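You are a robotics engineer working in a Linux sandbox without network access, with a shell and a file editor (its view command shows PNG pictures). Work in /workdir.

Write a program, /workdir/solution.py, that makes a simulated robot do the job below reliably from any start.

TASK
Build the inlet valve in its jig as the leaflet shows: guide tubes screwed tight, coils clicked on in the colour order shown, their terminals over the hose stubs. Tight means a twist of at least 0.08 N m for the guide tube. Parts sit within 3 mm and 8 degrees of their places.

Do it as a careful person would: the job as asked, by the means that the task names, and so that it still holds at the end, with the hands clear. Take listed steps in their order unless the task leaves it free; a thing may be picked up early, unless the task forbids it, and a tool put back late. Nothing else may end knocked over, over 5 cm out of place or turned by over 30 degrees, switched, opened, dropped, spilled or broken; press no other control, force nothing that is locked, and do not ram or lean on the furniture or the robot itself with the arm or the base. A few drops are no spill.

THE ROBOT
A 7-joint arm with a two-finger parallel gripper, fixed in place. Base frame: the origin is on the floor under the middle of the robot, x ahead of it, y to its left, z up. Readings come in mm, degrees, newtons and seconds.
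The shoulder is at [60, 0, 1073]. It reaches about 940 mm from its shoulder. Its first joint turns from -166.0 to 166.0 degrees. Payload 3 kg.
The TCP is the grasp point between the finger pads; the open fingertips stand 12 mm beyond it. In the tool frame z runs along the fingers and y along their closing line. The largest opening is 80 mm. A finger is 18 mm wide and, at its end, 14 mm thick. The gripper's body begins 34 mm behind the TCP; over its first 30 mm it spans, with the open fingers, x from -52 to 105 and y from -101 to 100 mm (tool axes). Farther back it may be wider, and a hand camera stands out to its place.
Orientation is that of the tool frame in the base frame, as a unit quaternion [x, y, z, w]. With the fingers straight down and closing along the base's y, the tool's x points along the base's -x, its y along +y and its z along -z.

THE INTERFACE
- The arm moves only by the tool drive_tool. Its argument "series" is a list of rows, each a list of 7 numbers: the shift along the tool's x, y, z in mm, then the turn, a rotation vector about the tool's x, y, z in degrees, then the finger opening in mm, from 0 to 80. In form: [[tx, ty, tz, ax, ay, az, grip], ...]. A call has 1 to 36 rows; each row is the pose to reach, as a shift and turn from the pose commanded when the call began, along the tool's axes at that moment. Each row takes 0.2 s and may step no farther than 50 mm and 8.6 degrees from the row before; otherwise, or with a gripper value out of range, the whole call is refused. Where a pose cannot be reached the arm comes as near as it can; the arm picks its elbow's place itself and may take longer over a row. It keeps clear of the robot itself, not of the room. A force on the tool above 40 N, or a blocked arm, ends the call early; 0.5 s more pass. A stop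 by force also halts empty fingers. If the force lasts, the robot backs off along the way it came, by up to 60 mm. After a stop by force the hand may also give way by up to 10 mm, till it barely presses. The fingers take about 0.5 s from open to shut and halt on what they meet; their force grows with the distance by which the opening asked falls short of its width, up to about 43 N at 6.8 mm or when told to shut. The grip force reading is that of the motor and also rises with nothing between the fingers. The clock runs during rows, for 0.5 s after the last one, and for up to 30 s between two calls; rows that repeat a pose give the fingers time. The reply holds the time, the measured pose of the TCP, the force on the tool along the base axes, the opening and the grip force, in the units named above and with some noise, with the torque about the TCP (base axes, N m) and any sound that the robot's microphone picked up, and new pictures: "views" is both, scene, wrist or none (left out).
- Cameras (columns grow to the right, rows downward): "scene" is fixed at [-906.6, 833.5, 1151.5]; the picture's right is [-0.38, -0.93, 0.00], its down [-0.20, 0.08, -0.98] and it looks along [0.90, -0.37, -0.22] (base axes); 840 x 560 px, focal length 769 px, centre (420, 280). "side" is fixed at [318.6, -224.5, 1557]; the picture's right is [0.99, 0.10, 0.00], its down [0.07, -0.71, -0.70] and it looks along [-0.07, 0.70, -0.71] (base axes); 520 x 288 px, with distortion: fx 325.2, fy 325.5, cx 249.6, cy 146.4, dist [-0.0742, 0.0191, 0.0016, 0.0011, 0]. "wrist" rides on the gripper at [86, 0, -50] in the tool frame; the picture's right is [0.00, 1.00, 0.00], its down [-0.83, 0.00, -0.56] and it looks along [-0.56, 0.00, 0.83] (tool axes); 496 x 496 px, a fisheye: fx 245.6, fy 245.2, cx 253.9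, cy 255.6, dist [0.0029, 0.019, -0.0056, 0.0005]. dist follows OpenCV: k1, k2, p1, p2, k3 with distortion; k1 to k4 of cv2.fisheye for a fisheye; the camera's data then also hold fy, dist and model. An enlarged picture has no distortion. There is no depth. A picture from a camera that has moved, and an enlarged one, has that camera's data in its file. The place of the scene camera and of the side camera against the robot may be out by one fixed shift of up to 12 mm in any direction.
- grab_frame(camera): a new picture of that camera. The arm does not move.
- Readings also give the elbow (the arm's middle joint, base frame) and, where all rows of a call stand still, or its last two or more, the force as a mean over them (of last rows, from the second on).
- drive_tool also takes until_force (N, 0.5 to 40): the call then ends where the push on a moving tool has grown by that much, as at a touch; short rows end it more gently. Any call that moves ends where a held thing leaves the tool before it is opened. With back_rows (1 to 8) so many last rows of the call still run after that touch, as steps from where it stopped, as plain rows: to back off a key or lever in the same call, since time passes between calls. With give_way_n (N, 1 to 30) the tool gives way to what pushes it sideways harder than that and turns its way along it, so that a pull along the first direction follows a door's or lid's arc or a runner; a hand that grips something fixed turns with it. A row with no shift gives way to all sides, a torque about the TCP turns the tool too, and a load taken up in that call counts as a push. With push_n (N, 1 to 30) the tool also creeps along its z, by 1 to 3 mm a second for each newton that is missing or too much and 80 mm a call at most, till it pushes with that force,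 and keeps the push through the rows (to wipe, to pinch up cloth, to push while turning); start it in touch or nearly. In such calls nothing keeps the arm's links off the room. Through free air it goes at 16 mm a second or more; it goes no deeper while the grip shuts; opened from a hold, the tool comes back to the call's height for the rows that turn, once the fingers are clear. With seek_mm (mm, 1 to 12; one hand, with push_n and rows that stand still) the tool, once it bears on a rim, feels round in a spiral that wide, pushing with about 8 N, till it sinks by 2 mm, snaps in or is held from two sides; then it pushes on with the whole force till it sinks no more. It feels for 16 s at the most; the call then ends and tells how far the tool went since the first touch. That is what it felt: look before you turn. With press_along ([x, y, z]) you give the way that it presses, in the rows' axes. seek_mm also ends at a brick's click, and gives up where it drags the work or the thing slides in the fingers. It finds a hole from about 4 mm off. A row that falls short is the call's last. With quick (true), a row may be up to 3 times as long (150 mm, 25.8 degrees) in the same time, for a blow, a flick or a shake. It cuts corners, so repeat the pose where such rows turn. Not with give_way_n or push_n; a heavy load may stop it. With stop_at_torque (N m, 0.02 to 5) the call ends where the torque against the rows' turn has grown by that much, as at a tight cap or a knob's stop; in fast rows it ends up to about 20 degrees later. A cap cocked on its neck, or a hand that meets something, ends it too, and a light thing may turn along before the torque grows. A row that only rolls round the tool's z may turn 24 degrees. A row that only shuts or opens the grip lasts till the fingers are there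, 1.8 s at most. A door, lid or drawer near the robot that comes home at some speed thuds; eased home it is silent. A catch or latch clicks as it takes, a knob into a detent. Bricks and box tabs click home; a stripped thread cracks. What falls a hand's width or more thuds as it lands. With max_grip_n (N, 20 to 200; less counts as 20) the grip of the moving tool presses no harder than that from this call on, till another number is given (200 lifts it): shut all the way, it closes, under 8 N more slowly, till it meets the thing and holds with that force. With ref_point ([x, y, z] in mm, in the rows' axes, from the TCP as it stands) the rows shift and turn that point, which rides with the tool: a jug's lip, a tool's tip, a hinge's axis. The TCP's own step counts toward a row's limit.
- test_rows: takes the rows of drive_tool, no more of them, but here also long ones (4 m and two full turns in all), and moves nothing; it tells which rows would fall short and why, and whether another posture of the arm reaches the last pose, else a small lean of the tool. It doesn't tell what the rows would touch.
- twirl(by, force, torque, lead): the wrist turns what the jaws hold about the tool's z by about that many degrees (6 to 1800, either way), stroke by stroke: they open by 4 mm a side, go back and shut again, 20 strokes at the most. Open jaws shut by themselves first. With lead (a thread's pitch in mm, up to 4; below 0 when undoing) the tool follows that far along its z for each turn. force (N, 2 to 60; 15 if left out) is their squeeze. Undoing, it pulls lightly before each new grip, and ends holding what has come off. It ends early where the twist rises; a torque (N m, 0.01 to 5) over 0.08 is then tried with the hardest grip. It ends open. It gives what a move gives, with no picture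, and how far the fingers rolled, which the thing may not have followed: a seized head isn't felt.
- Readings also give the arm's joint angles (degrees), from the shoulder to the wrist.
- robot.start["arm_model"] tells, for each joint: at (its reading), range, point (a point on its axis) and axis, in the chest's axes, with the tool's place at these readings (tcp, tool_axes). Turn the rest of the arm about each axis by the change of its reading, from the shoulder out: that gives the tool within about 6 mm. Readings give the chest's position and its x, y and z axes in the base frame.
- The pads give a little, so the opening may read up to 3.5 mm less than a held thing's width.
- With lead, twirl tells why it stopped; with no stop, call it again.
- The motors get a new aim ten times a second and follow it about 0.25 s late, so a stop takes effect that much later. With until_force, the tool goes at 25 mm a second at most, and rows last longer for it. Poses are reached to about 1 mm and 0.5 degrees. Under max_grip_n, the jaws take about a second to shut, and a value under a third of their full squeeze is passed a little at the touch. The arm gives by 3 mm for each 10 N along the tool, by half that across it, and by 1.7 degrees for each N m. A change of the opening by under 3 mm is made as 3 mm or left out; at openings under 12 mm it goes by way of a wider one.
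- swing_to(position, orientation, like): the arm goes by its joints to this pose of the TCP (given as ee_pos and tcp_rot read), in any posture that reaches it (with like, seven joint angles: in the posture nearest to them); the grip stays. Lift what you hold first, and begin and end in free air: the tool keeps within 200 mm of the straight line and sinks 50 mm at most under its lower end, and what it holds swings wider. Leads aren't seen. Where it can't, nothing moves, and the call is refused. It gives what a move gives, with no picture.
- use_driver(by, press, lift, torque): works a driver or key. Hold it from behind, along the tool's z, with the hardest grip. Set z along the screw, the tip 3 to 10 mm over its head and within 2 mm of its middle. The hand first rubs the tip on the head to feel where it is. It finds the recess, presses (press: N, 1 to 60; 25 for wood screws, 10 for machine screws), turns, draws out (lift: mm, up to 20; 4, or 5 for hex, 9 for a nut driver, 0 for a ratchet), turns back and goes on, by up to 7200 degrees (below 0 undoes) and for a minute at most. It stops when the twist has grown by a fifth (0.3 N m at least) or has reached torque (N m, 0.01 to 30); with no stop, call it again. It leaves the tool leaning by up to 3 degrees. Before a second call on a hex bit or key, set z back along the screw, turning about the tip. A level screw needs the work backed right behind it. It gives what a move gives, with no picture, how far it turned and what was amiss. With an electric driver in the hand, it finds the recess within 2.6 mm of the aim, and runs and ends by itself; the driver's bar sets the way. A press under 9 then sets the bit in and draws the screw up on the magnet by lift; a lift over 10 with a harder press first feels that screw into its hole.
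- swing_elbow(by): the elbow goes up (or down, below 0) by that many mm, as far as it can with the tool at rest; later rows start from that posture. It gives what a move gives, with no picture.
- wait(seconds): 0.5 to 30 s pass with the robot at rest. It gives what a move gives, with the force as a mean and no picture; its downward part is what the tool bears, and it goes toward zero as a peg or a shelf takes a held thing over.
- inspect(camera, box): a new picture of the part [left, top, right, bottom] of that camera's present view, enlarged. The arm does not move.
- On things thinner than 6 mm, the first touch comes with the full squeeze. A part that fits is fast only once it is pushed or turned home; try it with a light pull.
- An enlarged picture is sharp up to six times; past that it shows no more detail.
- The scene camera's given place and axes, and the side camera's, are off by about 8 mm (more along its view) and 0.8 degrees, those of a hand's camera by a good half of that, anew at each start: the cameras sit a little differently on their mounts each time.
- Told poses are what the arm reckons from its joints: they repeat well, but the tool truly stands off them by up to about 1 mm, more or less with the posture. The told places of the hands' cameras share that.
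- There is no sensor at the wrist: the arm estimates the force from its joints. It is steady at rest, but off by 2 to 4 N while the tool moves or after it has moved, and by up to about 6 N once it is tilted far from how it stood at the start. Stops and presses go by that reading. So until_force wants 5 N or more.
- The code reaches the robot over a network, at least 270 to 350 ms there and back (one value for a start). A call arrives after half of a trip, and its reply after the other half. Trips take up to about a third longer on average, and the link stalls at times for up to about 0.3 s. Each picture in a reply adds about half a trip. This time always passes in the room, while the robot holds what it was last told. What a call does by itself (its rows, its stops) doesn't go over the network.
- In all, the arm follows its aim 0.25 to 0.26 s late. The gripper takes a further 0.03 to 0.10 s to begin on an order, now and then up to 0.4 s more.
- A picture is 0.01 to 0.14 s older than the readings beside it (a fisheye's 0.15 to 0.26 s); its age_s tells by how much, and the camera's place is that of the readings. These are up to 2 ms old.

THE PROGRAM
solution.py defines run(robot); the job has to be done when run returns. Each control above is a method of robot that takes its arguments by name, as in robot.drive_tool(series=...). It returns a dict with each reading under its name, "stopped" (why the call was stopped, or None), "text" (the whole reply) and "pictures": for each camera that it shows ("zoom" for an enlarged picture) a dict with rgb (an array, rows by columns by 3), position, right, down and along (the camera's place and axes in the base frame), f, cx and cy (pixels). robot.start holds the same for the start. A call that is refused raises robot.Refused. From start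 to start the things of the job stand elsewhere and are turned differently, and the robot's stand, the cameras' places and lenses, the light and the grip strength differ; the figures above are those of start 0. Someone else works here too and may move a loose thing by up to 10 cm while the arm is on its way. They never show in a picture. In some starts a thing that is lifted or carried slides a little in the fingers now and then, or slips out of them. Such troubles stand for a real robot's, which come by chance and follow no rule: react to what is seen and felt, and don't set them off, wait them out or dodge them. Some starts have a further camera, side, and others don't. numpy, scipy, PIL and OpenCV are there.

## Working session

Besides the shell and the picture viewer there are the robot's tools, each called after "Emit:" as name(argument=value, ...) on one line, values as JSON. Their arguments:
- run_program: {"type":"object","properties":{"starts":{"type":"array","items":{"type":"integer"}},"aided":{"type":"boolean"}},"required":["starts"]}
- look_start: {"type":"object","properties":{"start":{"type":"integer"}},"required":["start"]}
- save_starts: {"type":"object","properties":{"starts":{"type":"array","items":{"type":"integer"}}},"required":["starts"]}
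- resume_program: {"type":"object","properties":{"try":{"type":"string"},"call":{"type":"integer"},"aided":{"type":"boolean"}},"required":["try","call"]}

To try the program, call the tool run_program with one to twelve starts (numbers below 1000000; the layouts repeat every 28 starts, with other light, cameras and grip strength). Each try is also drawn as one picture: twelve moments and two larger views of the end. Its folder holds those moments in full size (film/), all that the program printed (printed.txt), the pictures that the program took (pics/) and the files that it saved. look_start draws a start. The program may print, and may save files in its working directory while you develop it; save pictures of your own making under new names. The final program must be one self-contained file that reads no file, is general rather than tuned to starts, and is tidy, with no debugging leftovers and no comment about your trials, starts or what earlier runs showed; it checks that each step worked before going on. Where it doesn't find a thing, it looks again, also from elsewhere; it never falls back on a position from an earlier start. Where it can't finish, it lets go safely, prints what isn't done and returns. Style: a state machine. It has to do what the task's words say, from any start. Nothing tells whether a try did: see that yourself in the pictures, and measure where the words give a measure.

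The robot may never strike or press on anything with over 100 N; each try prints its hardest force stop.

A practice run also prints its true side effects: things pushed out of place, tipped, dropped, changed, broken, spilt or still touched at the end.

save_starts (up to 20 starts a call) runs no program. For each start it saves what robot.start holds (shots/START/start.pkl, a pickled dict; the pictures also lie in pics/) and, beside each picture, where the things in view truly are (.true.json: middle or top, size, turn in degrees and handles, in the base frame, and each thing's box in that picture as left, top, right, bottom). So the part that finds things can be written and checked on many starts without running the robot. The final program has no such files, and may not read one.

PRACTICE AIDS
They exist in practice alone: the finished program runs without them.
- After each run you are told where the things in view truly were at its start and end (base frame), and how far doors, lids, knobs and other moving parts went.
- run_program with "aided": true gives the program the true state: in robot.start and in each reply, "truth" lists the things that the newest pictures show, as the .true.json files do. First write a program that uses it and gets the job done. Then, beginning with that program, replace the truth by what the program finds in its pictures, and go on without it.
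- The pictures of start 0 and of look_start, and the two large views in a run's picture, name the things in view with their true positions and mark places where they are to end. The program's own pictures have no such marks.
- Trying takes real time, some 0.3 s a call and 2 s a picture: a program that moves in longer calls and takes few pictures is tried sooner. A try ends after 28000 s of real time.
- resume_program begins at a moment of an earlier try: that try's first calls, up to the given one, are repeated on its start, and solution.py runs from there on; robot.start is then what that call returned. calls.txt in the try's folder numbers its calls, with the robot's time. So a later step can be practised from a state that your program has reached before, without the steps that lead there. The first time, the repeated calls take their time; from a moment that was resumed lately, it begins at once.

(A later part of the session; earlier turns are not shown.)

```bash
cd /workdir; cat src/a_geometry.py src/b_shapes.py src/c_vision.py
```

```text
"""Builds the inlet valve in its jig.

Lengths are in mm and angles in degrees. A pose is a 4x4 matrix. The program finds the board and the valve body,
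calibrates the hand camera on the body, reads the coil order off the leaflet and then takes the parts in the leaflet's
order. Each part is located by fitting its model to picture edges, stood up if it lies, carried, put in and checked.
"""
from contextlib import suppress
from dataclasses import dataclass
from functools import cached_property

import cv2
import numpy as np
from scipy import ndimage
from scipy.spatial.transform import Rotation

# ---------------------------------------------------------------------------------------------------------------------
# Poses
# ---------------------------------------------------------------------------------------------------------------------

X, Y, Z = np.eye(3)
DOWN = np.diag([-1.0, 1.0, -1.0])


def unit(v):
    v = np.asarray(v, float)
    return v / np.maximum(np.linalg.norm(v, axis=-1, keepdims=True), 1e-12)


def turn(rotvec):
    return Rotation.from_rotvec(np.array(rotvec, float), degrees=True).as_matrix()


def rotvec(matrix):
    return Rotation.from_matrix(matrix).as_rotvec(degrees=True)


def pose(rotation=np.eye(3), position=(0, 0, 0)):
    result = np.eye(4)
    result[:3, :3], result[:3, 3] = rotation, position
    return result


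def shift(x=0.0, y=0.0, z=0.0):
    return pose(position=(x, y, z))


def spin(degrees):
    return pose(turn(Z * degrees))


def inverse(frame):
    return pose(frame[:3, :3].T, -frame[:3, :3].T @ frame[:3, 3])


def carry(frame, points):
    return np.asarray(points, float) @ frame[:3, :3].T + frame[:3, 3]


def moved(frame, by):
    return pose(frame[:3, :3], frame[:3, 3] + by)


def angle(a, b):
    return float(np.degrees(np.arccos(np.clip(unit(a) @ unit(b), -1, 1))))


def heading(v):
    return float(np.degrees(np.arctan2(v[1], v[0])))


def wrap(degrees, period=360):
    return (degrees + period / 2) % period - period / 2


def aligning(a, b):
    """The smallest rotation that takes direction a to direction b."""
    axis = np.cross(a, b)
    if np.linalg.norm(axis) < 1e-9:
        axis = np.cross(a, X if abs(a[0]) < 0.9 else Y)
    return turn(unit(axis) * angle(a, b))


def gap(a, b):
    """Distance and angle between two poses."""
    return np.linalg.norm(a[:3, 3] - b[:3, 3]), np.linalg.norm(rotvec(a[:3, :3].T @ b[:3, :3]))


def sphere_points(count):
    k = np.arange(count) + 0.5
    z, around = 1 - 2 * k / count, np.pi * (1 + 5 ** 0.5) * k
    return np.c_[np.sqrt(1 - z * z) * np.cos(around), np.sqrt(1 - z * z) * np.sin(around), z]


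def grid(*axes):
    return np.stack(np.meshgrid(*axes, indexing="ij"), -1).reshape(-1, len(axes)).astype(float)


# ---------------------------------------------------------------------------------------------------------------------
# Shapes
# ---------------------------------------------------------------------------------------------------------------------

FACETS = 40
VIEW_DIRECTIONS = sphere_points(700)
TEMPLATE_POINTS = 72


def circle(radius, z, facets=FACETS):
    around = (np.arange(facets) + 0.5) * 2 * np.pi / facets
    return np.c_[radius * np.cos(around), radius * np.sin(around), np.full(facets, z)]


def rounded_square(half, corner, z):
    ring = circle(corner, z)
    ring[:, :2] += np.sign(ring[:, :2]) * (half - corner)
    return ring


def lathe(*profile, facets=FACETS):
    """A solid of revolution as a stack of rings; the (radius, height) profile runs up the outside."""
    return np.array([circle(max(radius, 1e-3), z, facets) for radius, z in profile])


def block(xs, ys, zs):
    corners = np.array([[xs[1], ys[1]], [xs[0], ys[1]], [xs[0], ys[0]], [xs[1], ys[0]]], float)
    middle = corners.mean(0) + 1e-3 * (corners - corners.mean(0))
    return np.array([np.c_[ring, np.full(4, z)] for ring, z in
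                     ((middle, zs[0]), (corners, zs[0]), (corners, zs[1]), (middle, zs[1]))])


class Shape:
    """A union of solids that can tell which of its edges show from a viewpoint."""

    def __init__(self, *solids, step=1.2):
        quads, edges = [], []
        for rings in solids:
            beside = np.roll(rings, -1, 1)
            quad = np.stack([rings[:-1], beside[:-1], beside[1:], rings[1:]], 2)
            normal = unit(np.cross(quad[:, :, 2] - quad[:, :, 0], quad[:, :, 3] - quad[:, :, 1]))
            quads.append(np.concatenate([quad, normal[:, :, None]], 2).reshape(-1, 5, 3))
            edges.append(np.stack([rings[1:-1], beside[1:-1], normal[:-1], normal[1:]], 2).reshape(-1, 4, 3))
            edges.append(np.stack([rings[:-1], rings[1:], normal, np.roll(normal, 1, 1)], 2).reshape(-1, 4, 3))
        quads, edges = np.concatenate(quads), np.concatenate(edges)
        self.quads, self.normals = quads[:, :4], quads[:, 4]
        self.corners = np.unique(self.quads.reshape(-1, 3).round(2), axis=0)
        self.middle = (self.corners.min(0) + self.corners.max(0)) / 2
        self.radius = np.linalg.norm(self.corners - self.middle, axis=1).max()
        length = np.linalg.norm(edges[:, 1] - edges[:, 0], axis=1)
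        bend = np.einsum("ij,ij->i", edges[:, 2], edges[:, 3])
        count = np.where((length > 0.2) & (bend < 0.9999), np.ceil(length / step), 0).astype(int)
        owner = np.repeat(np.arange(len(edges)), count)
        along = (np.arange(len(owner)) - np.repeat(np.cumsum(count) - count, count) + 0.5) / count[owner]
        start, end, self.left, self.right = edges[owner].transpose(1, 0, 2)
        self.points, self.tangents = start + along[:, None] * (end - start), unit(end - start)
        self.lengths, self.sharp = length[owner] / count[owner], bend[owner] < 0.87
        self.templates = {}

    def hides(self, eye, points, margin=0.4):
        """Which points lie behind this shape as seen from the eye."""
        height = np.einsum("ij,ij->i", eye - self.quads[:, 0], self.normals)
        front = height > 0
        corners, rays = (self.quads[front] - eye).astype(np.float32), (points - eye).astype(np.float32)
        behind = rays @ self.normals[front].T.astype(np.float32) < -(height[front] + margin / 4).astype(np.float32)
        for k in range(4):
            behind &= rays @ np.cross(corners[:, k], corners[:, (k + 1) % 4] - corners[:, k]).T <= 0
        which, face = np.nonzero(behind)
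        closing = -np.einsum("ij,ij->i", unit(rays[which]), self.normals[front][face])
        ahead = np.linalg.norm(rays[which], axis=1) - height[front][face] / closing
        hidden = np.zeros(len(points), bool)
        hidden[which[ahead > margin]] = True
        return hidden

    def outline(self, eye):
        """Points, tangents and weights of the edges that show; outer edges weigh more than creases."""
        left, right = (np.einsum("ij,ij->i", eye - self.points, side) > 0 for side in (self.left, self.right))
        index = np.nonzero((left != right) | (self.sharp & left & right))[0]
        index = index[~self.hides(eye, self.points[index], 1.0)]
        weights = self.lengths[index] * np.where(left[index] != right[index], 1.0, 0.5)
        return self.points[index], self.tangents[index], weights

    def template(self, direction):
        """An evenly thinned outline from one of the fixed view directions."""
        if direction not in self.templates:
            points, tangents, weights = self.outline(self.middle + 250 * VIEW_DIRECTIONS[direction])
            total = np.cumsum(weights)
            index = np.searchsorted(total, (np.arange(TEMPLATE_POINTS) + 0.5) * total[-1] / TEMPLATE_POINTS)
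            self.templates[direction] = np.stack([points[index], tangents[index]])
        return self.templates[direction]


# ---------------------------------------------------------------------------------------------------------------------
# Pictures and model fitting
# ---------------------------------------------------------------------------------------------------------------------

EDGE_CONTRAST = 0.012
RESPONSE_BORDER = 100


def sample(image, pixels):
    """Bilinear lookup; pixel coordinates have their origin at the picture's corner."""
    pixels = (pixels - 0.5).astype(np.float32)
    return cv2.remap(image, pixels[..., 0], pixels[..., 1], cv2.INTER_LINEAR, borderMode=cv2.BORDER_REPLICATE)


class View:
    """One picture with its camera."""

    def __init__(self, picture, correction=np.eye(4)):
        self.rgb = np.asarray(picture["rgb"], np.uint8)
        self.told = pose(np.array([picture["right"], picture["down"], picture["along"]]).T, picture["position"])
        self.frame = self.told @ correction
        self.focal = np.array([picture["f"], picture.get("fy", picture["f"])], float)
        self.centre = np.array([picture["cx"], picture["cy"]], float)
        self.model, self.dist = picture.get("model"), picture.get("dist")
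        self.size = np.array(self.rgb.shape[1::-1])
        self.blockers = []
        self._tones = None
        self._responses = {}

    @property
    def eye(self):
        return self.frame[:3, 3]

    @property
    def tones(self):
        """The picture with its dark end stretched, so that edges count alike in light and shade."""
        if self._tones is None:
            smooth = cv2.GaussianBlur(self.rgb.astype(np.float32), (0, 0), 1.0)
            self._tones = np.log(smooth + 10.0)
        return self._tones

    def responses(self, shrink, spread):
        """For each of eight edge directions, how near each pixel of the shrunk picture is to such an edge."""
        if (shrink, spread) not in self._responses:
            dx, dy = (cv2.Sobel(self.tones, -1, *order, scale=1 / 8) for order in ((1, 0), (0, 1)))
            xx, yy, xy = (cv2.blur((a * b).mean(2), (3, 3)) for a, b in ((dx, dx), (dy, dy), (dx, dy)))
            power, direction = np.hypot(xx - yy, 2 * xy), np.arctan2(2 * xy, xx - yy) * 4 / np.pi
            crest = power > 0.8 * cv2.blur(power, (7, 7))
            strength = crest * power / (power + (1.5 * EDGE_CONTRAST) ** 2)
            disc = cv2.getStructuringElement(cv2.MORPH_ELLIPSE, (2 * spread + 1,) * 2)
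            layers = []
            for k in range(8):
                layer = strength * np.clip(1.6 - np.abs(wrap(direction - k, 8)), 0, 1).astype(np.float32)
                layer = cv2.GaussianBlur(cv2.dilate(layer, disc), (0, 0), 0.7 * spread)
                layers.append(np.pad(layer[shrink // 2::shrink, shrink // 2::shrink], RESPONSE_BORDER,
                                     constant_values=0.15))
            self._responses[shrink, spread] = (255 * np.array(layers)).astype(np.uint8)
        return self._responses[shrink, spread]

    def project(self, points):
        return self.lens((np.asarray(points, float) - self.eye) @ self.frame[:3, :3])

    def lens(self, local):
        depth = np.maximum(local[..., 2:], 1e-3)
        if self.model == "fisheye":
            radius = np.maximum(np.linalg.norm(local[..., :2], axis=-1, keepdims=True), 1e-9)
            off_axis = np.minimum(np.arctan2(radius, local[..., 2:]), 1.5)
            flat = local[..., :2] / radius * off_axis * np.polyval([*self.dist[::-1], 1], off_axis ** 2)
        else:
            flat = local[..., :2] / depth
            if self.model:
                square = np.minimum((flat ** 2).sum(-1, keepdims=True), 2.0)
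                flat = flat * (1 + self.dist[0] * square + self.dist[1] * square ** 2)
        return flat * self.focal + self.centre

    def rays(self, pixels):
        flat = (np.asarray(pixels, float) - self.centre) / self.focal
        return np.concatenate([flat, np.ones(flat.shape[:-1] + (1,))], -1) @ self.frame[:3, :3].T

    def inside(self, pixels, margin=0):
        return ((pixels > margin) & (pixels < self.size - margin)).all(-1)

    def scale(self, point):
        """Pixels per mm at a point."""
        return self.focal[0] / max((point - self.eye) @ self.frame[:3, 2], 1.0)

    def blocked(self, points):
        hidden = np.zeros(len(points), bool)
        for shape, frame in self.blockers:
            back = inverse(frame)
            hidden |= shape.hides(carry(back, self.eye), carry(back, points))
        return hidden


def visible_edges(shape, frame, view):
    points, tangents, weights = shape.outline(carry(inverse(frame), view.eye))
    world = carry(frame, points)
    keep = view.inside(view.project(world), 4)
    keep[keep] = ~view.blocked(world[keep])
    return points[keep], tangents[keep], weights[keep]


@dataclass
class Matches:
    """Model edge points of one view, paired with the picture edges nearest to them."""
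    world: np.ndarray
    pull: np.ndarray
    miss: np.ndarray
    trust: np.ndarray
    weights: np.ndarray



def match_edges(edges, frame, view, reach):
    """Searches up to reach mm across each model edge; miss is in mm, pull is its gradient by the point's place."""
    points, tangents, weights = edges
    world = carry(frame, points)
    scale = view.scale(frame[:3, 3])
    pixels = view.project(world)
    along = unit(view.project(world + 0.1 * tangents @ frame[:3, :3].T) - pixels)
    across = along[:, ::-1] * [-1, 1]
    count = int(np.ceil(reach * scale)) + 2
    steps = np.arange(-count, count + 1)
    line = pixels[:, None] + steps[None, :, None] * across[:, None]
    before, on, after = (sample(view.tones, line + k * 2.0 * along[:, None]) for k in (-1, 0, 1))
    slope = np.linalg.norm(np.gradient(before + on + after, axis=1), axis=2) / 3 / 3 ** 0.5
    sideways = np.linalg.norm(after - before, axis=2) / 4 / 3 ** 0.5
    peak = (slope[:, 1:-1] >= slope[:, :-2]) & (slope[:, 1:-1] > slope[:, 2:])
    clean = np.maximum(slope - 1.5 * sideways, 0)[:, 1:-1] * peak
    strength = clean ** 2 / (clean ** 2 + EDGE_CONTRAST ** 2)
    best = (strength * clean ** 0.25 * np.exp(-1.5 * (steps[1:-1] / count) ** 2)).argmax(1)
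    row = np.arange(len(best))
    low, top, high = (slope[row, best + k] for k in range(3))
    offset = steps[best + 1] + np.clip((low - high) / (2 * np.minimum(low - 2 * top + high, -1e-9)), -1, 1)
    local = (world - view.eye) @ view.frame[:3, :3]
    pull = np.c_[across, -(across * local[:, :2]).sum(1) / local[:, 2]] * view.focal[0] / local[:, 2:] / scale
    return Matches(world, pull @ view.frame[:3, :3].T, offset / scale, strength[row, best], weights)


def robust_weights(matches, reach):
    return matches.weights * matches.trust / (1 + (matches.miss / (0.3 * reach)) ** 2) ** 2


def pose_jacobian(matches, pivot):
    return np.c_[matches.pull, np.radians(np.cross(matches.world - pivot, matches.pull))]


def nudged(frame, step, pivot):
    rotation = turn(step[3:])
    return pose(rotation @ frame[:3, :3], rotation @ (frame[:3, 3] - pivot) + pivot + step[:3])


FREE = np.eye(6)
LEVEL = FREE[:, [0, 1, 2, 5]]
SLIDING = FREE[:, [0, 1, 5]]


def fit(shape, frame, views, reaches=(2.5, 1.5, 0.8, 0.5), freedom=FREE):
    """Moves a pose, within the given freedom, till the shape's edges lie on those of the pictures."""
    for reach in reaches:
        edges = [(visible_edges(shape, frame, view), view) for view in views]
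        for _ in range(3):
            pivot = carry(frame, shape.middle)
            normal, push = 0.05 * np.diag([1, 1, 1, 0.1, 0.1, 0.1]), np.zeros(6)
            for shown, view in edges:
                if len(shown[0]):
                    span = max(reach, 2.5 / view.scale(pivot))
                    matches = match_edges(shown, frame, view, span)
                    jacobian, weights = pose_jacobian(matches, pivot), robust_weights(matches, span)
                    normal += jacobian.T @ (jacobian * weights[:, None])
                    push += jacobian.T @ (weights * matches.miss)
            step = freedom @ np.linalg.solve(freedom.T @ normal @ freedom, freedom.T @ push)
            frame = nudged(frame, step, pivot)
    return frame


def support(shape, frame, views, slack=0.3):
    """The share of the shape's edges that the pictures confirm."""
    found = total = 0.0
    for view in views:
        edges = visible_edges(shape, frame, view)
        if len(edges[0]):
            near = max(slack, 1.0 / view.scale(frame[:3, 3]))
            matches = match_edges(edges, frame, view, near)
            found += (matches.weights * matches.trust * np.exp(-0.5 * (matches.miss / near) ** 2)).sum()
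            total += matches.weights.sum()
    return found / max(total, shape.radius * 2)


def scan(shape, rotations, middles, offsets, views, tolerance):
    """Scores each rotation, with the shape's middle at its given place plus each offset, against the pictures."""
    scores = np.zeros((len(rotations), len(offsets)), np.float32)
    centre = middles.mean(0)
    for view in views:
        spread = max(1, round(tolerance * view.scale(centre)))
        shrink = max(1, round(spread / 2))
        maps = view.responses(shrink, spread)
        height, width = maps.shape[1:]
        directions = (unit(view.eye - centre) @ rotations @ VIEW_DIRECTIONS.T).argmax(1)
        points, tangents = np.stack([shape.template(k) for k in directions], 1)
        world = (points - shape.middle) @ rotations.transpose(0, 2, 1) + middles[:, None]
        pixels = view.project(world)
        along = view.project(world + 0.1 * tangents @ rotations.transpose(0, 2, 1)) - pixels
        layer = np.round(np.arctan2(-along[..., 0], along[..., 1]) * 8 / np.pi).astype(int) % 8
        slides = np.round((view.project(centre + offsets) - view.project(centre)) / shrink).astype(int)
        slides = np.clip(slides, -RESPONSE_BORDER // 2, RESPONSE_BORDER // 2)
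        cells = np.clip((pixels / shrink).astype(int) + RESPONSE_BORDER, RESPONSE_BORDER // 2,
                        np.array([width, height]) - 1 - RESPONSE_BORDER // 2)
        starts = ((layer * height + cells[..., 1]) * width + cells[..., 0]).astype(np.int32)
        steps, back = np.unique((slides[:, 1] * width + slides[:, 0]).astype(np.int32), return_inverse=True)
        chunk = max(1, 30000 // len(steps))
        for k in range(0, len(rotations), chunk):
            sums = maps.ravel().take(starts[k:k + chunk, :, None] + steps).sum(1, dtype=np.uint16)
            scores[k:k + chunk] += sums[:, back]
    return scores / (255 * TEMPLATE_POINTS * len(views))


def best_poses(shape, rotations, middles, offsets, scores, count):
    """The highest scoring poses of a scan that differ clearly from each other."""
    poses = []
    scores = scores.copy()
    for _ in range(count):
        r, o = np.unravel_index(scores.argmax(), scores.shape)
        if scores[r, o] > 0:
            poses.append(pose(rotations[r], middles[r] + offsets[o] - rotations[r] @ shape.middle))
        alike = np.einsum("nij,ij->n", rotations, rotations[r]) > 2.8
        scores[np.ix_(alike, np.linalg.norm(offsets - offsets[o], axis=1) < 4.5)] = 0
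    return poses


def calibrate(shape, frame, views, correction, reaches):
    """Finds the hand camera's mounting error and the pose of a level shape seen from several sides."""
    for reach in reaches:
        edges = [visible_edges(shape, frame, view) for view in views]
        for _ in range(3):
            pivot = carry(frame, shape.middle)
            normal, push = 0.02 * np.eye(10), np.zeros(10)
            for shown, view in zip(edges, views):
                matches = match_edges(shown, frame, view, reach)
                own = np.kron(np.eye(2), view.frame[:3, :3])
                jacobian = np.c_[pose_jacobian(matches, pivot) @ LEVEL, -pose_jacobian(matches, view.eye) @ own]
                weights = robust_weights(matches, reach)
                normal += jacobian.T @ (jacobian * weights[:, None])
                push += jacobian.T @ (weights * matches.miss)
            step = np.linalg.solve(normal, push)
            frame = nudged(frame, LEVEL @ step[:4], pivot)
            correction = correction @ pose(turn(step[7:]), step[4:7])
            for view in views:
                view.frame = view.told @ correction
    return frame, correction
```

```bash
cd /workdir; cat src/d_kin.py src/e_models.py src/f_scene.py src/g_room.py src/h_hand.py
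```

```text
# ---------------------------------------------------------------------------------------------------------------------
# The arm's kinematics
# ---------------------------------------------------------------------------------------------------------------------


class Kinematics:
    """Forward and inverse kinematics for batches of postures, from the model that the robot tells."""

    def __init__(self, start):
        model = start["arm_model"]
        chest = pose(np.array(start["chest axes"], float).T, start["chest position"])
        self.zero = np.array(model["at"], float)
        self.low, self.high = np.array(model["range"], float).T
        self.points = carry(chest, model["point"])
        self.axes = unit(np.array(model["axis"], float) @ chest[:3, :3].T)
        self.tool = chest @ pose(Rotation.from_matrix(np.array(model["tool_axes"], float).T).as_matrix(), model["tcp"])
        self.shoulder = self.points[0]
        self.crosses = np.cross(np.eye(3)[None], self.axes[:, None])

    def forward(self, postures):
        """Joint points, joint axes and tool poses."""
        turns = np.radians(np.atleast_2d(postures) - self.zero)
        count = len(turns)
        rotation, offset = np.tile(np.eye(3), (count, 1, 1)), np.zeros((count, 3))
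        points, axes = np.empty((count, 7, 3)), np.empty((count, 7, 3))
        for j, cross in enumerate(self.crosses):
            points[:, j], axes[:, j] = rotation @ self.points[j] + offset, rotation @ self.axes[j]
            sine, cosine = np.sin(turns[:, j, None, None]), np.cos(turns[:, j, None, None])
            rotation = rotation @ (np.eye(3) + sine * cross + (1 - cosine) * (cross @ cross))
            offset = points[:, j] - rotation @ self.points[j]
        tools = np.tile(np.eye(4), (count, 1, 1))
        tools[:, :3, :3], tools[:, :3, 3] = rotation @ self.tool[:3, :3], rotation @ self.tool[:3, 3] + offset
        return points, axes, tools

    def strain(self, postures):
        """A cost that prefers an upright elbow and joints far from their ends, and its gradient."""
        ease = np.array([0, 0, 1 / 50, 0, 1 / 110, 0, 0])
        below, above = (np.maximum(25 - room, 0) / 12 for room in (postures - self.low, self.high - postures))
        cost = ((ease * postures) ** 2 + below ** 2 + above ** 2).sum(-1)
        return cost, 2 * (ease ** 2 * postures + (above - below) / 12)

    def converge(self, targets, postures, rounds=30, relax=True):
        """Damped least squares from the given postures; tells which of them arrived."""
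        postures = np.array(postures, float)
        for k in range(rounds + 1):
            points, axes, tools = self.forward(postures)
            twist = Rotation.from_matrix(targets[:, :3, :3] @ tools[:, :3, :3].transpose(0, 2, 1)).as_rotvec()
            error = np.c_[(targets[:, :3, 3] - tools[:, :3, 3]) / 300, twist]
            size = np.linalg.norm(error, axis=1)
            if k == rounds:
                return postures, size < 0.002
            jacobian = np.concatenate([np.cross(axes, tools[:, None, :3, 3] - points) / 300, axes], 2)
            damping = (1e-4 + 0.05 * size)[:, None, None] * np.eye(6)
            pseudo = jacobian @ np.linalg.inv(jacobian.transpose(0, 2, 1) @ jacobian + damping)
            drift = np.clip(-0.6 * np.degrees(self.strain(postures)[1]) * 5, -6, 6) * (relax and k < rounds - 7)
            error -= (np.radians(drift)[:, None] @ jacobian)[:, 0]
            step = np.degrees(pseudo @ error[..., None])[..., 0] + drift
            step /= np.maximum(np.abs(step).max(1, keepdims=True) / 25, 1)
            postures = np.clip(postures + step, self.low + 3, self.high - 3)

    def solutions(self, targets):
        """Several postures for each tool pose, with a cost that is infinite where the pose isn't reached."""
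        targets = np.asarray(targets)
        out = targets[:, :3, 3] - 200 * targets[:, :3, 2] - self.shoulder
        seeds = []
        for swivel, wrist in ((0, 0), (-25, 75), (25, -75)):
            seed = np.tile([0.0, 20, swivel, 115, wrist, 60, 0], (len(targets), 1))
            seed[:, 0] = np.degrees(np.arctan2(out[:, 1], out[:, 0])) - swivel
            tools = self.forward(seed)[2]
            relative = tools[:, :3, :3].transpose(0, 2, 1) @ targets[:, :3, :3]
            roll = np.degrees(np.arctan2(relative[:, 1, 0] - relative[:, 0, 1], relative[:, 0, 0] + relative[:, 1, 1]))
            middle = (self.low[6] + self.high[6]) / 2
            seed[:, 6] = np.clip(middle + wrap(roll - middle), self.low[6] + 5, self.high[6] - 5)
            seeds.append(seed)
        postures, arrived = self.converge(np.tile(targets, (len(seeds), 1, 1)), np.concatenate(seeds))
        cost = np.where(arrived, self.strain(postures)[0], np.inf)
        return postures.reshape(len(seeds), -1, 7).transpose(1, 0, 2), cost.reshape(len(seeds), -1).T


# ---------------------------------------------------------------------------------------------------------------------
# The things of the job. The board's frame has its origin in the middle of its top, x away from the inlet and y away
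# from the hose stubs; the valve body shares it. A part's frame has its origin under its middle and z up when fitted.
# ---------------------------------------------------------------------------------------------------------------------

BOARD_HALF = np.array([350.0, 130.0])
BOARD_THICKNESS = 14.0
BOARD = Shape(block((-350, 350), (-130, 130), (-0.1, 0)), step=6)
SLAB = Shape(block((-350, 350), (-130, 130), (-BOARD_THICKNESS, -1)), step=400)

INLET_X, SEAT_XS = -75.0, (-25.0, 25.0, 75.0)
SEAT_RIM, SEAT_FLOOR, INLET_RIM = 34.0, 23.7, 47.4


def valve_body():
    seat = lathe((0, 2), (16, 2), (16, SEAT_RIM), (12.45, SEAT_RIM), (12.45, SEAT_FLOOR), (1.7, SEAT_FLOOR),
                 (1.7, SEAT_FLOOR - 0.3), (0, SEAT_FLOOR - 0.3))
    inlet = lathe((0, 2), (14.9, 2), (14.9, 27.4), (13.2, 27.4), (13.2, INLET_RIM), (10.2, INLET_RIM), (10.2, 33),
                  (0, 33))
    stub = carry(pose(turn(X * 90), (0, 0, 12.2)),
                 lathe((0, 14), (5.5, 14), (5.5, 35.4), (6.5, 35.4), (5.5, 42.4), (0, 42.4), facets=20))
    pipe = carry(pose(turn(Y * 90), (0, 0, 12.5)), lathe((0, -75), (10.1, -75), (10.1, 75), (0, 75), facets=20))
    return Shape(block((-105, 105), (-24.8, 24.8), (0, 2.2)), pipe, carry(shift(INLET_X), inlet),
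                 *(carry(shift(x), solid) for x in SEAT_XS for solid in (seat, stub)))


def coil_shape():
    core = np.array([circle(7.7, 31), circle(7.7, 0), rounded_square(15.25, 6.3, 0), rounded_square(15.25, 6.3, 31),
                     circle(7.7, 31), circle(7.7, 30.99)])
    yoke = [block(xs, (-8.9, 8.9), (1.2, 30.2)) for xs in ((-16.5, -15.25), (15.25, 16.5))]
    terminals = [block((x - 0.4, x + 0.4), (-29.6, -20.5), (19.6, 26.3)) for x in (-5, 5)]
    return Shape(core, block((-9.9, 9.9), (-20.5, -15.25), (16.5, 29.2)), *yoke, *terminals)


BODY = valve_body()
STRAINER = Shape(lathe((0, 0), (10, 0), (10, 13.5), (0, 13.5)), block((-7, 7), (-2, 2), (13.5, 26.6)))
DIAPHRAGM = Shape(lathe((0, 0), (12, 0), (12, 3.5), (7.45, 3.5), (7.45, 19), (6.2, 19), (5.3, 18.1), (5.3, 11),
                        (0, 11)))
PLUNGER = Shape(lathe((0, 0), (3.95, 0), (5, 1.1), (5, 26.9), (3.95, 28), (0, 28)))
TUBE = Shape(lathe((0, 15), (8, 15), (8, 1), (9, 0), (11, 0), (12, 1), (12, 7.7), (15.3, 7.7), (15.3, 16.9),
                   (14.4, 16.9), (14.4, 19.5), (7.3, 19.5), (7.3, 52.7), (5.7, 54.4), (0, 54.4)))
COIL = coil_shape()

LEAFLET_SIZE, LEAFLET_LEAN = np.array([420.0, 297.0]), 58.5
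LEAFLET = Shape(block((-210, 210), (0, 297), (-0.1, 0)), step=6)


# ---------------------------------------------------------------------------------------------------------------------
# Finding the board
# ---------------------------------------------------------------------------------------------------------------------


def woodness(rgb):
    """From -1 for the table's colour to 1 for the board's, whatever the light."""
    red, green, blue = np.moveaxis(np.asarray(rgb, np.float32), -1, 0)
    return np.clip(((red - blue) / (red + green + blue + 20) - 0.03) / 0.04, -1, 1)


def search_board(views, shoulder):
    """The pose at which a wood-coloured rectangle with a dark border best explains the pictures, and its score."""
    cell, cells = 10.0, 200
    spots = (grid(np.arange(cells), np.arange(cells)).reshape(cells, cells, 2) - cells / 2) * cell
    kernels = []
    for yaw in range(0, 180, 5):
        beyond = (np.abs(spots @ turn(Z * yaw)[:2, :2]) - BOARD_HALF).max(-1)
        inner, border = beyond < 0, (beyond > 0) & (beyond < 45)
        kernels.append(np.fft.rfft2(np.fft.ifftshift(inner / inner.sum() - border / border.sum())))
    best = (-np.inf, None)
    woods = [cv2.GaussianBlur(woodness(view.rgb), (0, 0), 1.5) * (view.rgb.max(2) > 3) for view in views]
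    for z in shoulder[2] - np.arange(160, 500, 20):
        points = np.dstack([spots + shoulder[:2], np.full((cells, cells), z)])
        evidence = 0
        for view, wood in zip(views, woods):
            pixels = view.project(points)
            evidence = evidence + sample(wood, pixels) * view.inside(pixels)
        spectrum = np.fft.rfft2(evidence / len(views))
        for k, kernel in enumerate(kernels):
            score = np.fft.irfft2(spectrum * kernel)
            at = np.unravel_index(score.argmax(), score.shape)
            if score[at] > best[0]:
                best = (score[at], pose(turn(Z * 5 * k), points[at]))
    score, board = best
    if board[:3, 1] @ (board[:3, 3] - shoulder) < 0:
        board = board @ spin(180)
    return board, score


def settle_board(board, view):
    """The board's pose, kept level, from a picture that shows most of it."""
    yaws = np.array([turn(Z * yaw) @ board[:3, :3] for yaw in np.arange(-6, 6.1, 1.5)])
    best = (-1.0, board)
    for rise in range(-48, 49, 8):
        middles = np.tile(board[:3, 3] + Z * rise, (len(yaws), 1))
        offsets = grid(np.arange(-60, 61, 4), np.arange(-60, 61, 4), [0])
        scores = scan(BOARD, yaws, middles, offsets, [view], 4.0)
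        if scores.max() > best[0]:
            best = (scores.max(), best_poses(BOARD, yaws, middles, offsets, scores, 1)[0])
    return fit(BOARD, best[1], [view], (8, 5, 3), LEVEL)


def locate_body(guess, views, doubt):
    """The valve body's level pose within doubt mm of a guess, and its support."""
    yaws = np.array([turn(Z * yaw) @ guess[:3, :3] for yaw in (-1.5, 0, 1.5)])
    sight = unit(carry(guess, BODY.middle) - views[0].eye)
    middles = np.array([carry(guess, BODY.middle) + sight * depth for depth in np.linspace(-doubt, doubt, 5)])
    yaws, middles = np.repeat(yaws, len(middles), 0), np.tile(middles, (len(yaws), 1))
    steps = np.arange(-doubt, doubt + 0.1, 1.2)
    offsets = grid(steps, steps, [0]) @ views[0].frame[:3, :3].T
    scores = scan(BODY, yaws, middles, offsets, views, 0.8)
    fits = [fit(BODY, frame, views, (2, 1.2, 0.8), LEVEL) for frame in
            best_poses(BODY, yaws, middles, offsets, scores, 2)]
    return max(((frame, support(BODY, frame, views)) for frame in fits), key=lambda found: found[1])


def leaflet_pose(board, x, y, yaw):
    """The leaflet's frame: its origin in the middle of its lower edge, x along that edge, y up the page."""
    return board @ shift(x, y) @ spin(yaw) @ pose(turn(X * LEAFLET_LEAN))


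def search_leaflet(board, views):
    """The place behind the board at which a pale page with darker surroundings best explains the pictures."""
    page = grid(np.linspace(-198, 198, 12), np.linspace(12, 285, 8), [0])
    page = page[(np.abs(page[:, 0]) > 190) | (np.abs(page[:, 1] - 148) > 130)]
    around = page + np.c_[np.sign(page[:, 0]) * (np.abs(page[:, 0]) > 190),
                          np.sign(page[:, 1] - 148) * (np.abs(page[:, 1] - 148) > 130), page[:, 2]] * 24
    places = grid(np.arange(-220, 221, 8), np.arange(130, 300, 6))
    best = (-np.inf, None)
    pales = [np.log(cv2.GaussianBlur(view.rgb.min(2).astype(np.float32), (0, 0), 1.5) + 25) for view in views]
    for yaw in range(-24, 25, 3):
        slides = np.c_[places, np.zeros(len(places))] @ board[:3, :3].T
        inner, outer = (carry(leaflet_pose(board, 0, 0, yaw), points) + slides[:, None] for points in (page, around))
        score = 0
        for view, pale in zip(views, pales):
            a, b = view.project(inner), view.project(outer)
            step = np.clip(sample(pale, a) - sample(pale, b), -0.5, 0.5)
            score = score + (step * view.inside(a) * view.inside(b)).mean(1)
        if score.max() > best[0]:
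            best = (score.max(), leaflet_pose(board, *places[score.argmax()], yaw))
    return best[1]


# ---------------------------------------------------------------------------------------------------------------------
# Clearances
# ---------------------------------------------------------------------------------------------------------------------


@dataclass
class Solid:
    """A box, or a cylinder along its z, for clearance checks."""
    frame: np.ndarray
    half: tuple
    round: bool = False

    def placed(self, frame):
        return Solid(frame @ self.frame, self.half, self.round)

    def distance(self, points):
        local = (points - self.frame[:3, 3]) @ self.frame[:3, :3]
        if self.round:
            beyond = np.stack([np.hypot(local[..., 0], local[..., 1]) - self.half[0],
                               np.abs(local[..., 2]) - self.half[2]], -1)
        else:
            beyond = np.abs(local) - self.half
        return np.linalg.norm(np.maximum(beyond, 0), axis=-1) + np.minimum(beyond.max(-1), 0)


def box(xs, ys, zs):
    ends = np.array([xs, ys, zs], float)
    return Solid(shift(*ends.mean(1)), tuple(np.abs(np.diff(ends)[:, 0]) / 2))


def drum(radius, low, high, x=0.0):
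    return Solid(shift(x, 0, (low + high) / 2), (radius, radius, (high - low) / 2), True)


def skin(xs, ys, zs, step):
    """Points on the faces of a box."""
    points = grid(*(np.linspace(a, b, int(np.ceil(abs(b - a) / step)) + 1) for a, b in (xs, ys, zs)))
    return points[((points == points.min(0)) | (points == points.max(0))).any(1)]


def with_radius(points, radius=0.0):
    return np.c_[points, np.full(len(points), radius)]


FINGER_TIP, PAD_TOP, PAD_HALF = 12.0, -5.0, 9.0
PAD_POINTS = skin((-PAD_HALF, PAD_HALF), (0, 14), (PAD_TOP, FINGER_TIP), 4.7)
SHANK_POINTS = np.concatenate([skin((-10, 10), (low, high), (z, z), 5) for z, low, high in
                               ((-9, 6, 17), (-14, 8, 21), (-20, 11, 25), (-27, 11, 25))])
CAMERA_POINTS = carry(pose(turn(Y * -34.2), (92, 0, -69)), skin((-13.5, 13.5), (-13.5, 13.5), (-13, 13), 9))
PALM_POINTS = with_radius(skin((-19, 19), (-101, 101), (-34, -34), 10))
HAND_POINTS = np.concatenate([
    PALM_POINTS,
    with_radius(grid([0], np.linspace(-82, 82, 11), [-53]), 20),
    with_radius(grid([0], np.linspace(-72, 72, 7), [-80, -110]), 31),
    with_radius(skin((-52, -30), (-25, 25), (-50, -90), 12)),
    with_radius(CAMERA_POINTS),
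    with_radius(np.array([[45.0, 0, -92], [65, 0, -83]]), 9),
    with_radius(grid([0], [0], [-115, -140, -165]), 47),
])
HAND_CORNERS = HAND_POINTS[np.unique((sphere_points(400) @ HAND_POINTS[:, :3].T + HAND_POINTS[:, 3]).argmax(1))]


def finger_points(opening):
    one = np.concatenate([PAD_POINTS, SHANK_POINTS]) + Y * opening / 2
    return with_radius(np.concatenate([one, one * [1, -1, 1]]))


def hand_points(opening):
    return np.concatenate([finger_points(opening), HAND_POINTS])


def clearance(solids, points, radii):
    """The least distance from each set of spheres to the solids."""
    least = np.full(len(points), 60.0)
    if not len(points):
        return least
    middles = points.mean(1)
    extents = (np.linalg.norm(points - middles[:, None], axis=2) + radii).max(1)
    for solid in solids:
        near = solid.distance(middles) - extents < least
        if near.any():
            least[near] = np.minimum(least[near], (solid.distance(points[near]) - radii).min(1))
    return least


def tool_clearance(solids, tools, spheres):
    tools = np.asarray(tools).reshape(-1, 4, 4)
    return clearance(solids, spheres[:, :3] @ tools[:, :3, :3].transpose(0, 2, 1) + tools[:, None, :3, 3],
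                     spheres[:, 3])


def arm_clearance(kinematics, solids, postures):
    """How far the wrist and the forearm stay from the solids, and the wrist and the hand from the robot's column."""
    points, axes, tools = kinematics.forward(postures)
    elbow, wrist, last = points[:, 3], points[:, 5], tools[:, :3, 3] - 207 * tools[:, :3, 2]
    spheres = [(last, 56), (last - 35 * tools[:, :3, 2], 52), (wrist, 60), (elbow, 85)]
    spheres += [(wrist + side * 65 * axes[:, 5] - back * axes[:, 4], 56) for side in (-1, 1) for back in (0, 80)]
    spheres += [(wrist + share * (elbow - wrist), 72) for share in (0.4, 0.7)]
    centres, radii = np.stack([centre for centre, _ in spheres], 1), np.array([radius for _, radius in spheres])
    column = [drum(95, -360, 90).placed(shift(*kinematics.shoulder))]
    return np.min([clearance(solids, centres, radii), clearance(column, centres[:, :3], radii[:3]),
                   tool_clearance(column, tools, HAND_POINTS[::6])], axis=0)


# ---------------------------------------------------------------------------------------------------------------------
# The robot
# ---------------------------------------------------------------------------------------------------------------------

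CAMERA_LEAN = 34.19
MOUNT = pose(turn(Y * -CAMERA_LEAN) @ turn(Z * 90), (86.0, 0.0, -50.2))
OPEN = 80.0


class Trouble(Exception):
    """A step did not work."""


class NoWay(Trouble):
    """The arm did not get to a pose; another one may do."""


def finger_blockers(opening):
    """The hand as the hand camera sees it."""
    fingers = [block((-9.5, 9.5), sorted((side * (opening / 2 + a), side * (opening / 2 + b))), zs)
               for side in (-1, 1) for a, b, zs in ((-0.5, 15, (-6, 12.5)), (7, 21, (-16, -6)), (9, 26, (-34, -16)))]
    return Shape(*fingers, block((-21, 21), (-102, 102), (-90, -33)), step=100)


class Hand:
    """The robot's controls, with all poses in the frame of the hand camera's pictures."""

    def __init__(self, robot):
        self.robot = robot
        self.kinematics = Kinematics(robot.start)
        self.lens = View(robot.start["pictures"]["wrist"])
        self.correction = np.eye(4)
        self.biases = [np.zeros(3)]
        self.grip = OPEN
        self.read(robot.start)
        self.aim = self.tool

    @property
    def bias(self):
        """The steady difference between the tool's place in the pictures and in the readings."""
        return np.mean(self.biases[1:][-20:] or self.biases, 0)

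    @property
    def camera(self):
        return MOUNT @ self.correction

    def read(self, reply):
        self.reply = reply
        self.reading = np.array(reply["ee_pos"], float)
        self.tool = pose(Rotation.from_quat(reply["tcp_rot"]).as_matrix(), self.reading + self.bias)
        self.posture = np.array(reply["joint angles"], float)
        self.opening = reply["opening"]
        self.force = np.array(reply["ft_force"], float)
        self.stopped = reply["stopped"]
        return reply

    def look(self, point, radius):
        """An enlarged hand-camera picture that spans the given radius around a point."""
        lens = self.lens
        lens.frame = self.tool @ self.camera
        half = lens.focal[0] * np.arctan2(radius, np.linalg.norm(point - lens.eye))
        half = np.clip(half, lens.size.max() / 12, lens.size.min() / 2)
        middle = np.clip(lens.project(point), half, lens.size - half)
        reply = self.robot.inspect(camera="wrist", box=[*(middle - half).tolist(), *(middle + half).tolist()])
        view = View(reply["pictures"]["zoom"], self.correction)
        told = view.told @ inverse(MOUNT)
        self.tool = pose(Rotation.from_matrix(told[:3, :3]).as_matrix(), told[:3, 3])
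        if self.reading is not None:
            self.biases.append(self.tool[:3, 3] - self.reading)
            self.reading = None
        view.blockers = [(finger_blockers(self.opening), self.tool)]
        return view

    def aimed(self, point, distance, yaw, pitch):
        """The tool pose whose camera looks at a point, toward the yaw's heading and pitched up from straight down."""
        rotation = turn(Z * yaw) @ turn(Y * (CAMERA_LEAN - pitch)) @ DOWN
        return pose(rotation, point - rotation @ (self.camera[:3, 3] + distance * self.camera[:3, 2]))

    def swing(self, tool, posture):
        """Goes by the joints; tells whether the robot took the order."""
        try:
            self.read(self.robot.swing_to(position=(tool[:3, 3] - self.bias).tolist(), like=posture.tolist(),
                                          orientation=Rotation.from_matrix(tool[:3, :3]).as_quat().tolist()))
        except self.robot.Refused:
            return False
        self.arrive(tool)
        return True

    def glide(self, tool, step=20.0, rest=0, **options):
        """Goes in a straight line, in rows of at most step mm, and then rests for some rows."""
        change = inverse(self.aim) @ tool
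        row = np.r_[change[:3, 3], rotvec(change[:3, :3])]
        count = int(np.clip(np.ceil(max(np.linalg.norm(row[:3]) / step, np.linalg.norm(row[3:]) / 6)), 1, 36 - rest))
        rows = [[*(row * min(k, count) / count).tolist(), float(self.grip)] for k in range(1, count + rest + 1)]
        self.read(self.robot.drive_tool(series=rows, **options))
        self.arrive(tool)

    def arrive(self, tool):
        """Rows count from the commanded pose, which after a stop is where the tool stands."""
        self.aim = self.tool if self.stopped else tool

    def set_grip(self, opening, **options):
        self.grip = float(np.clip(opening, 0, OPEN))
        self.read(self.robot.drive_tool(series=[[0.0] * 6 + [self.grip]], **options))
```

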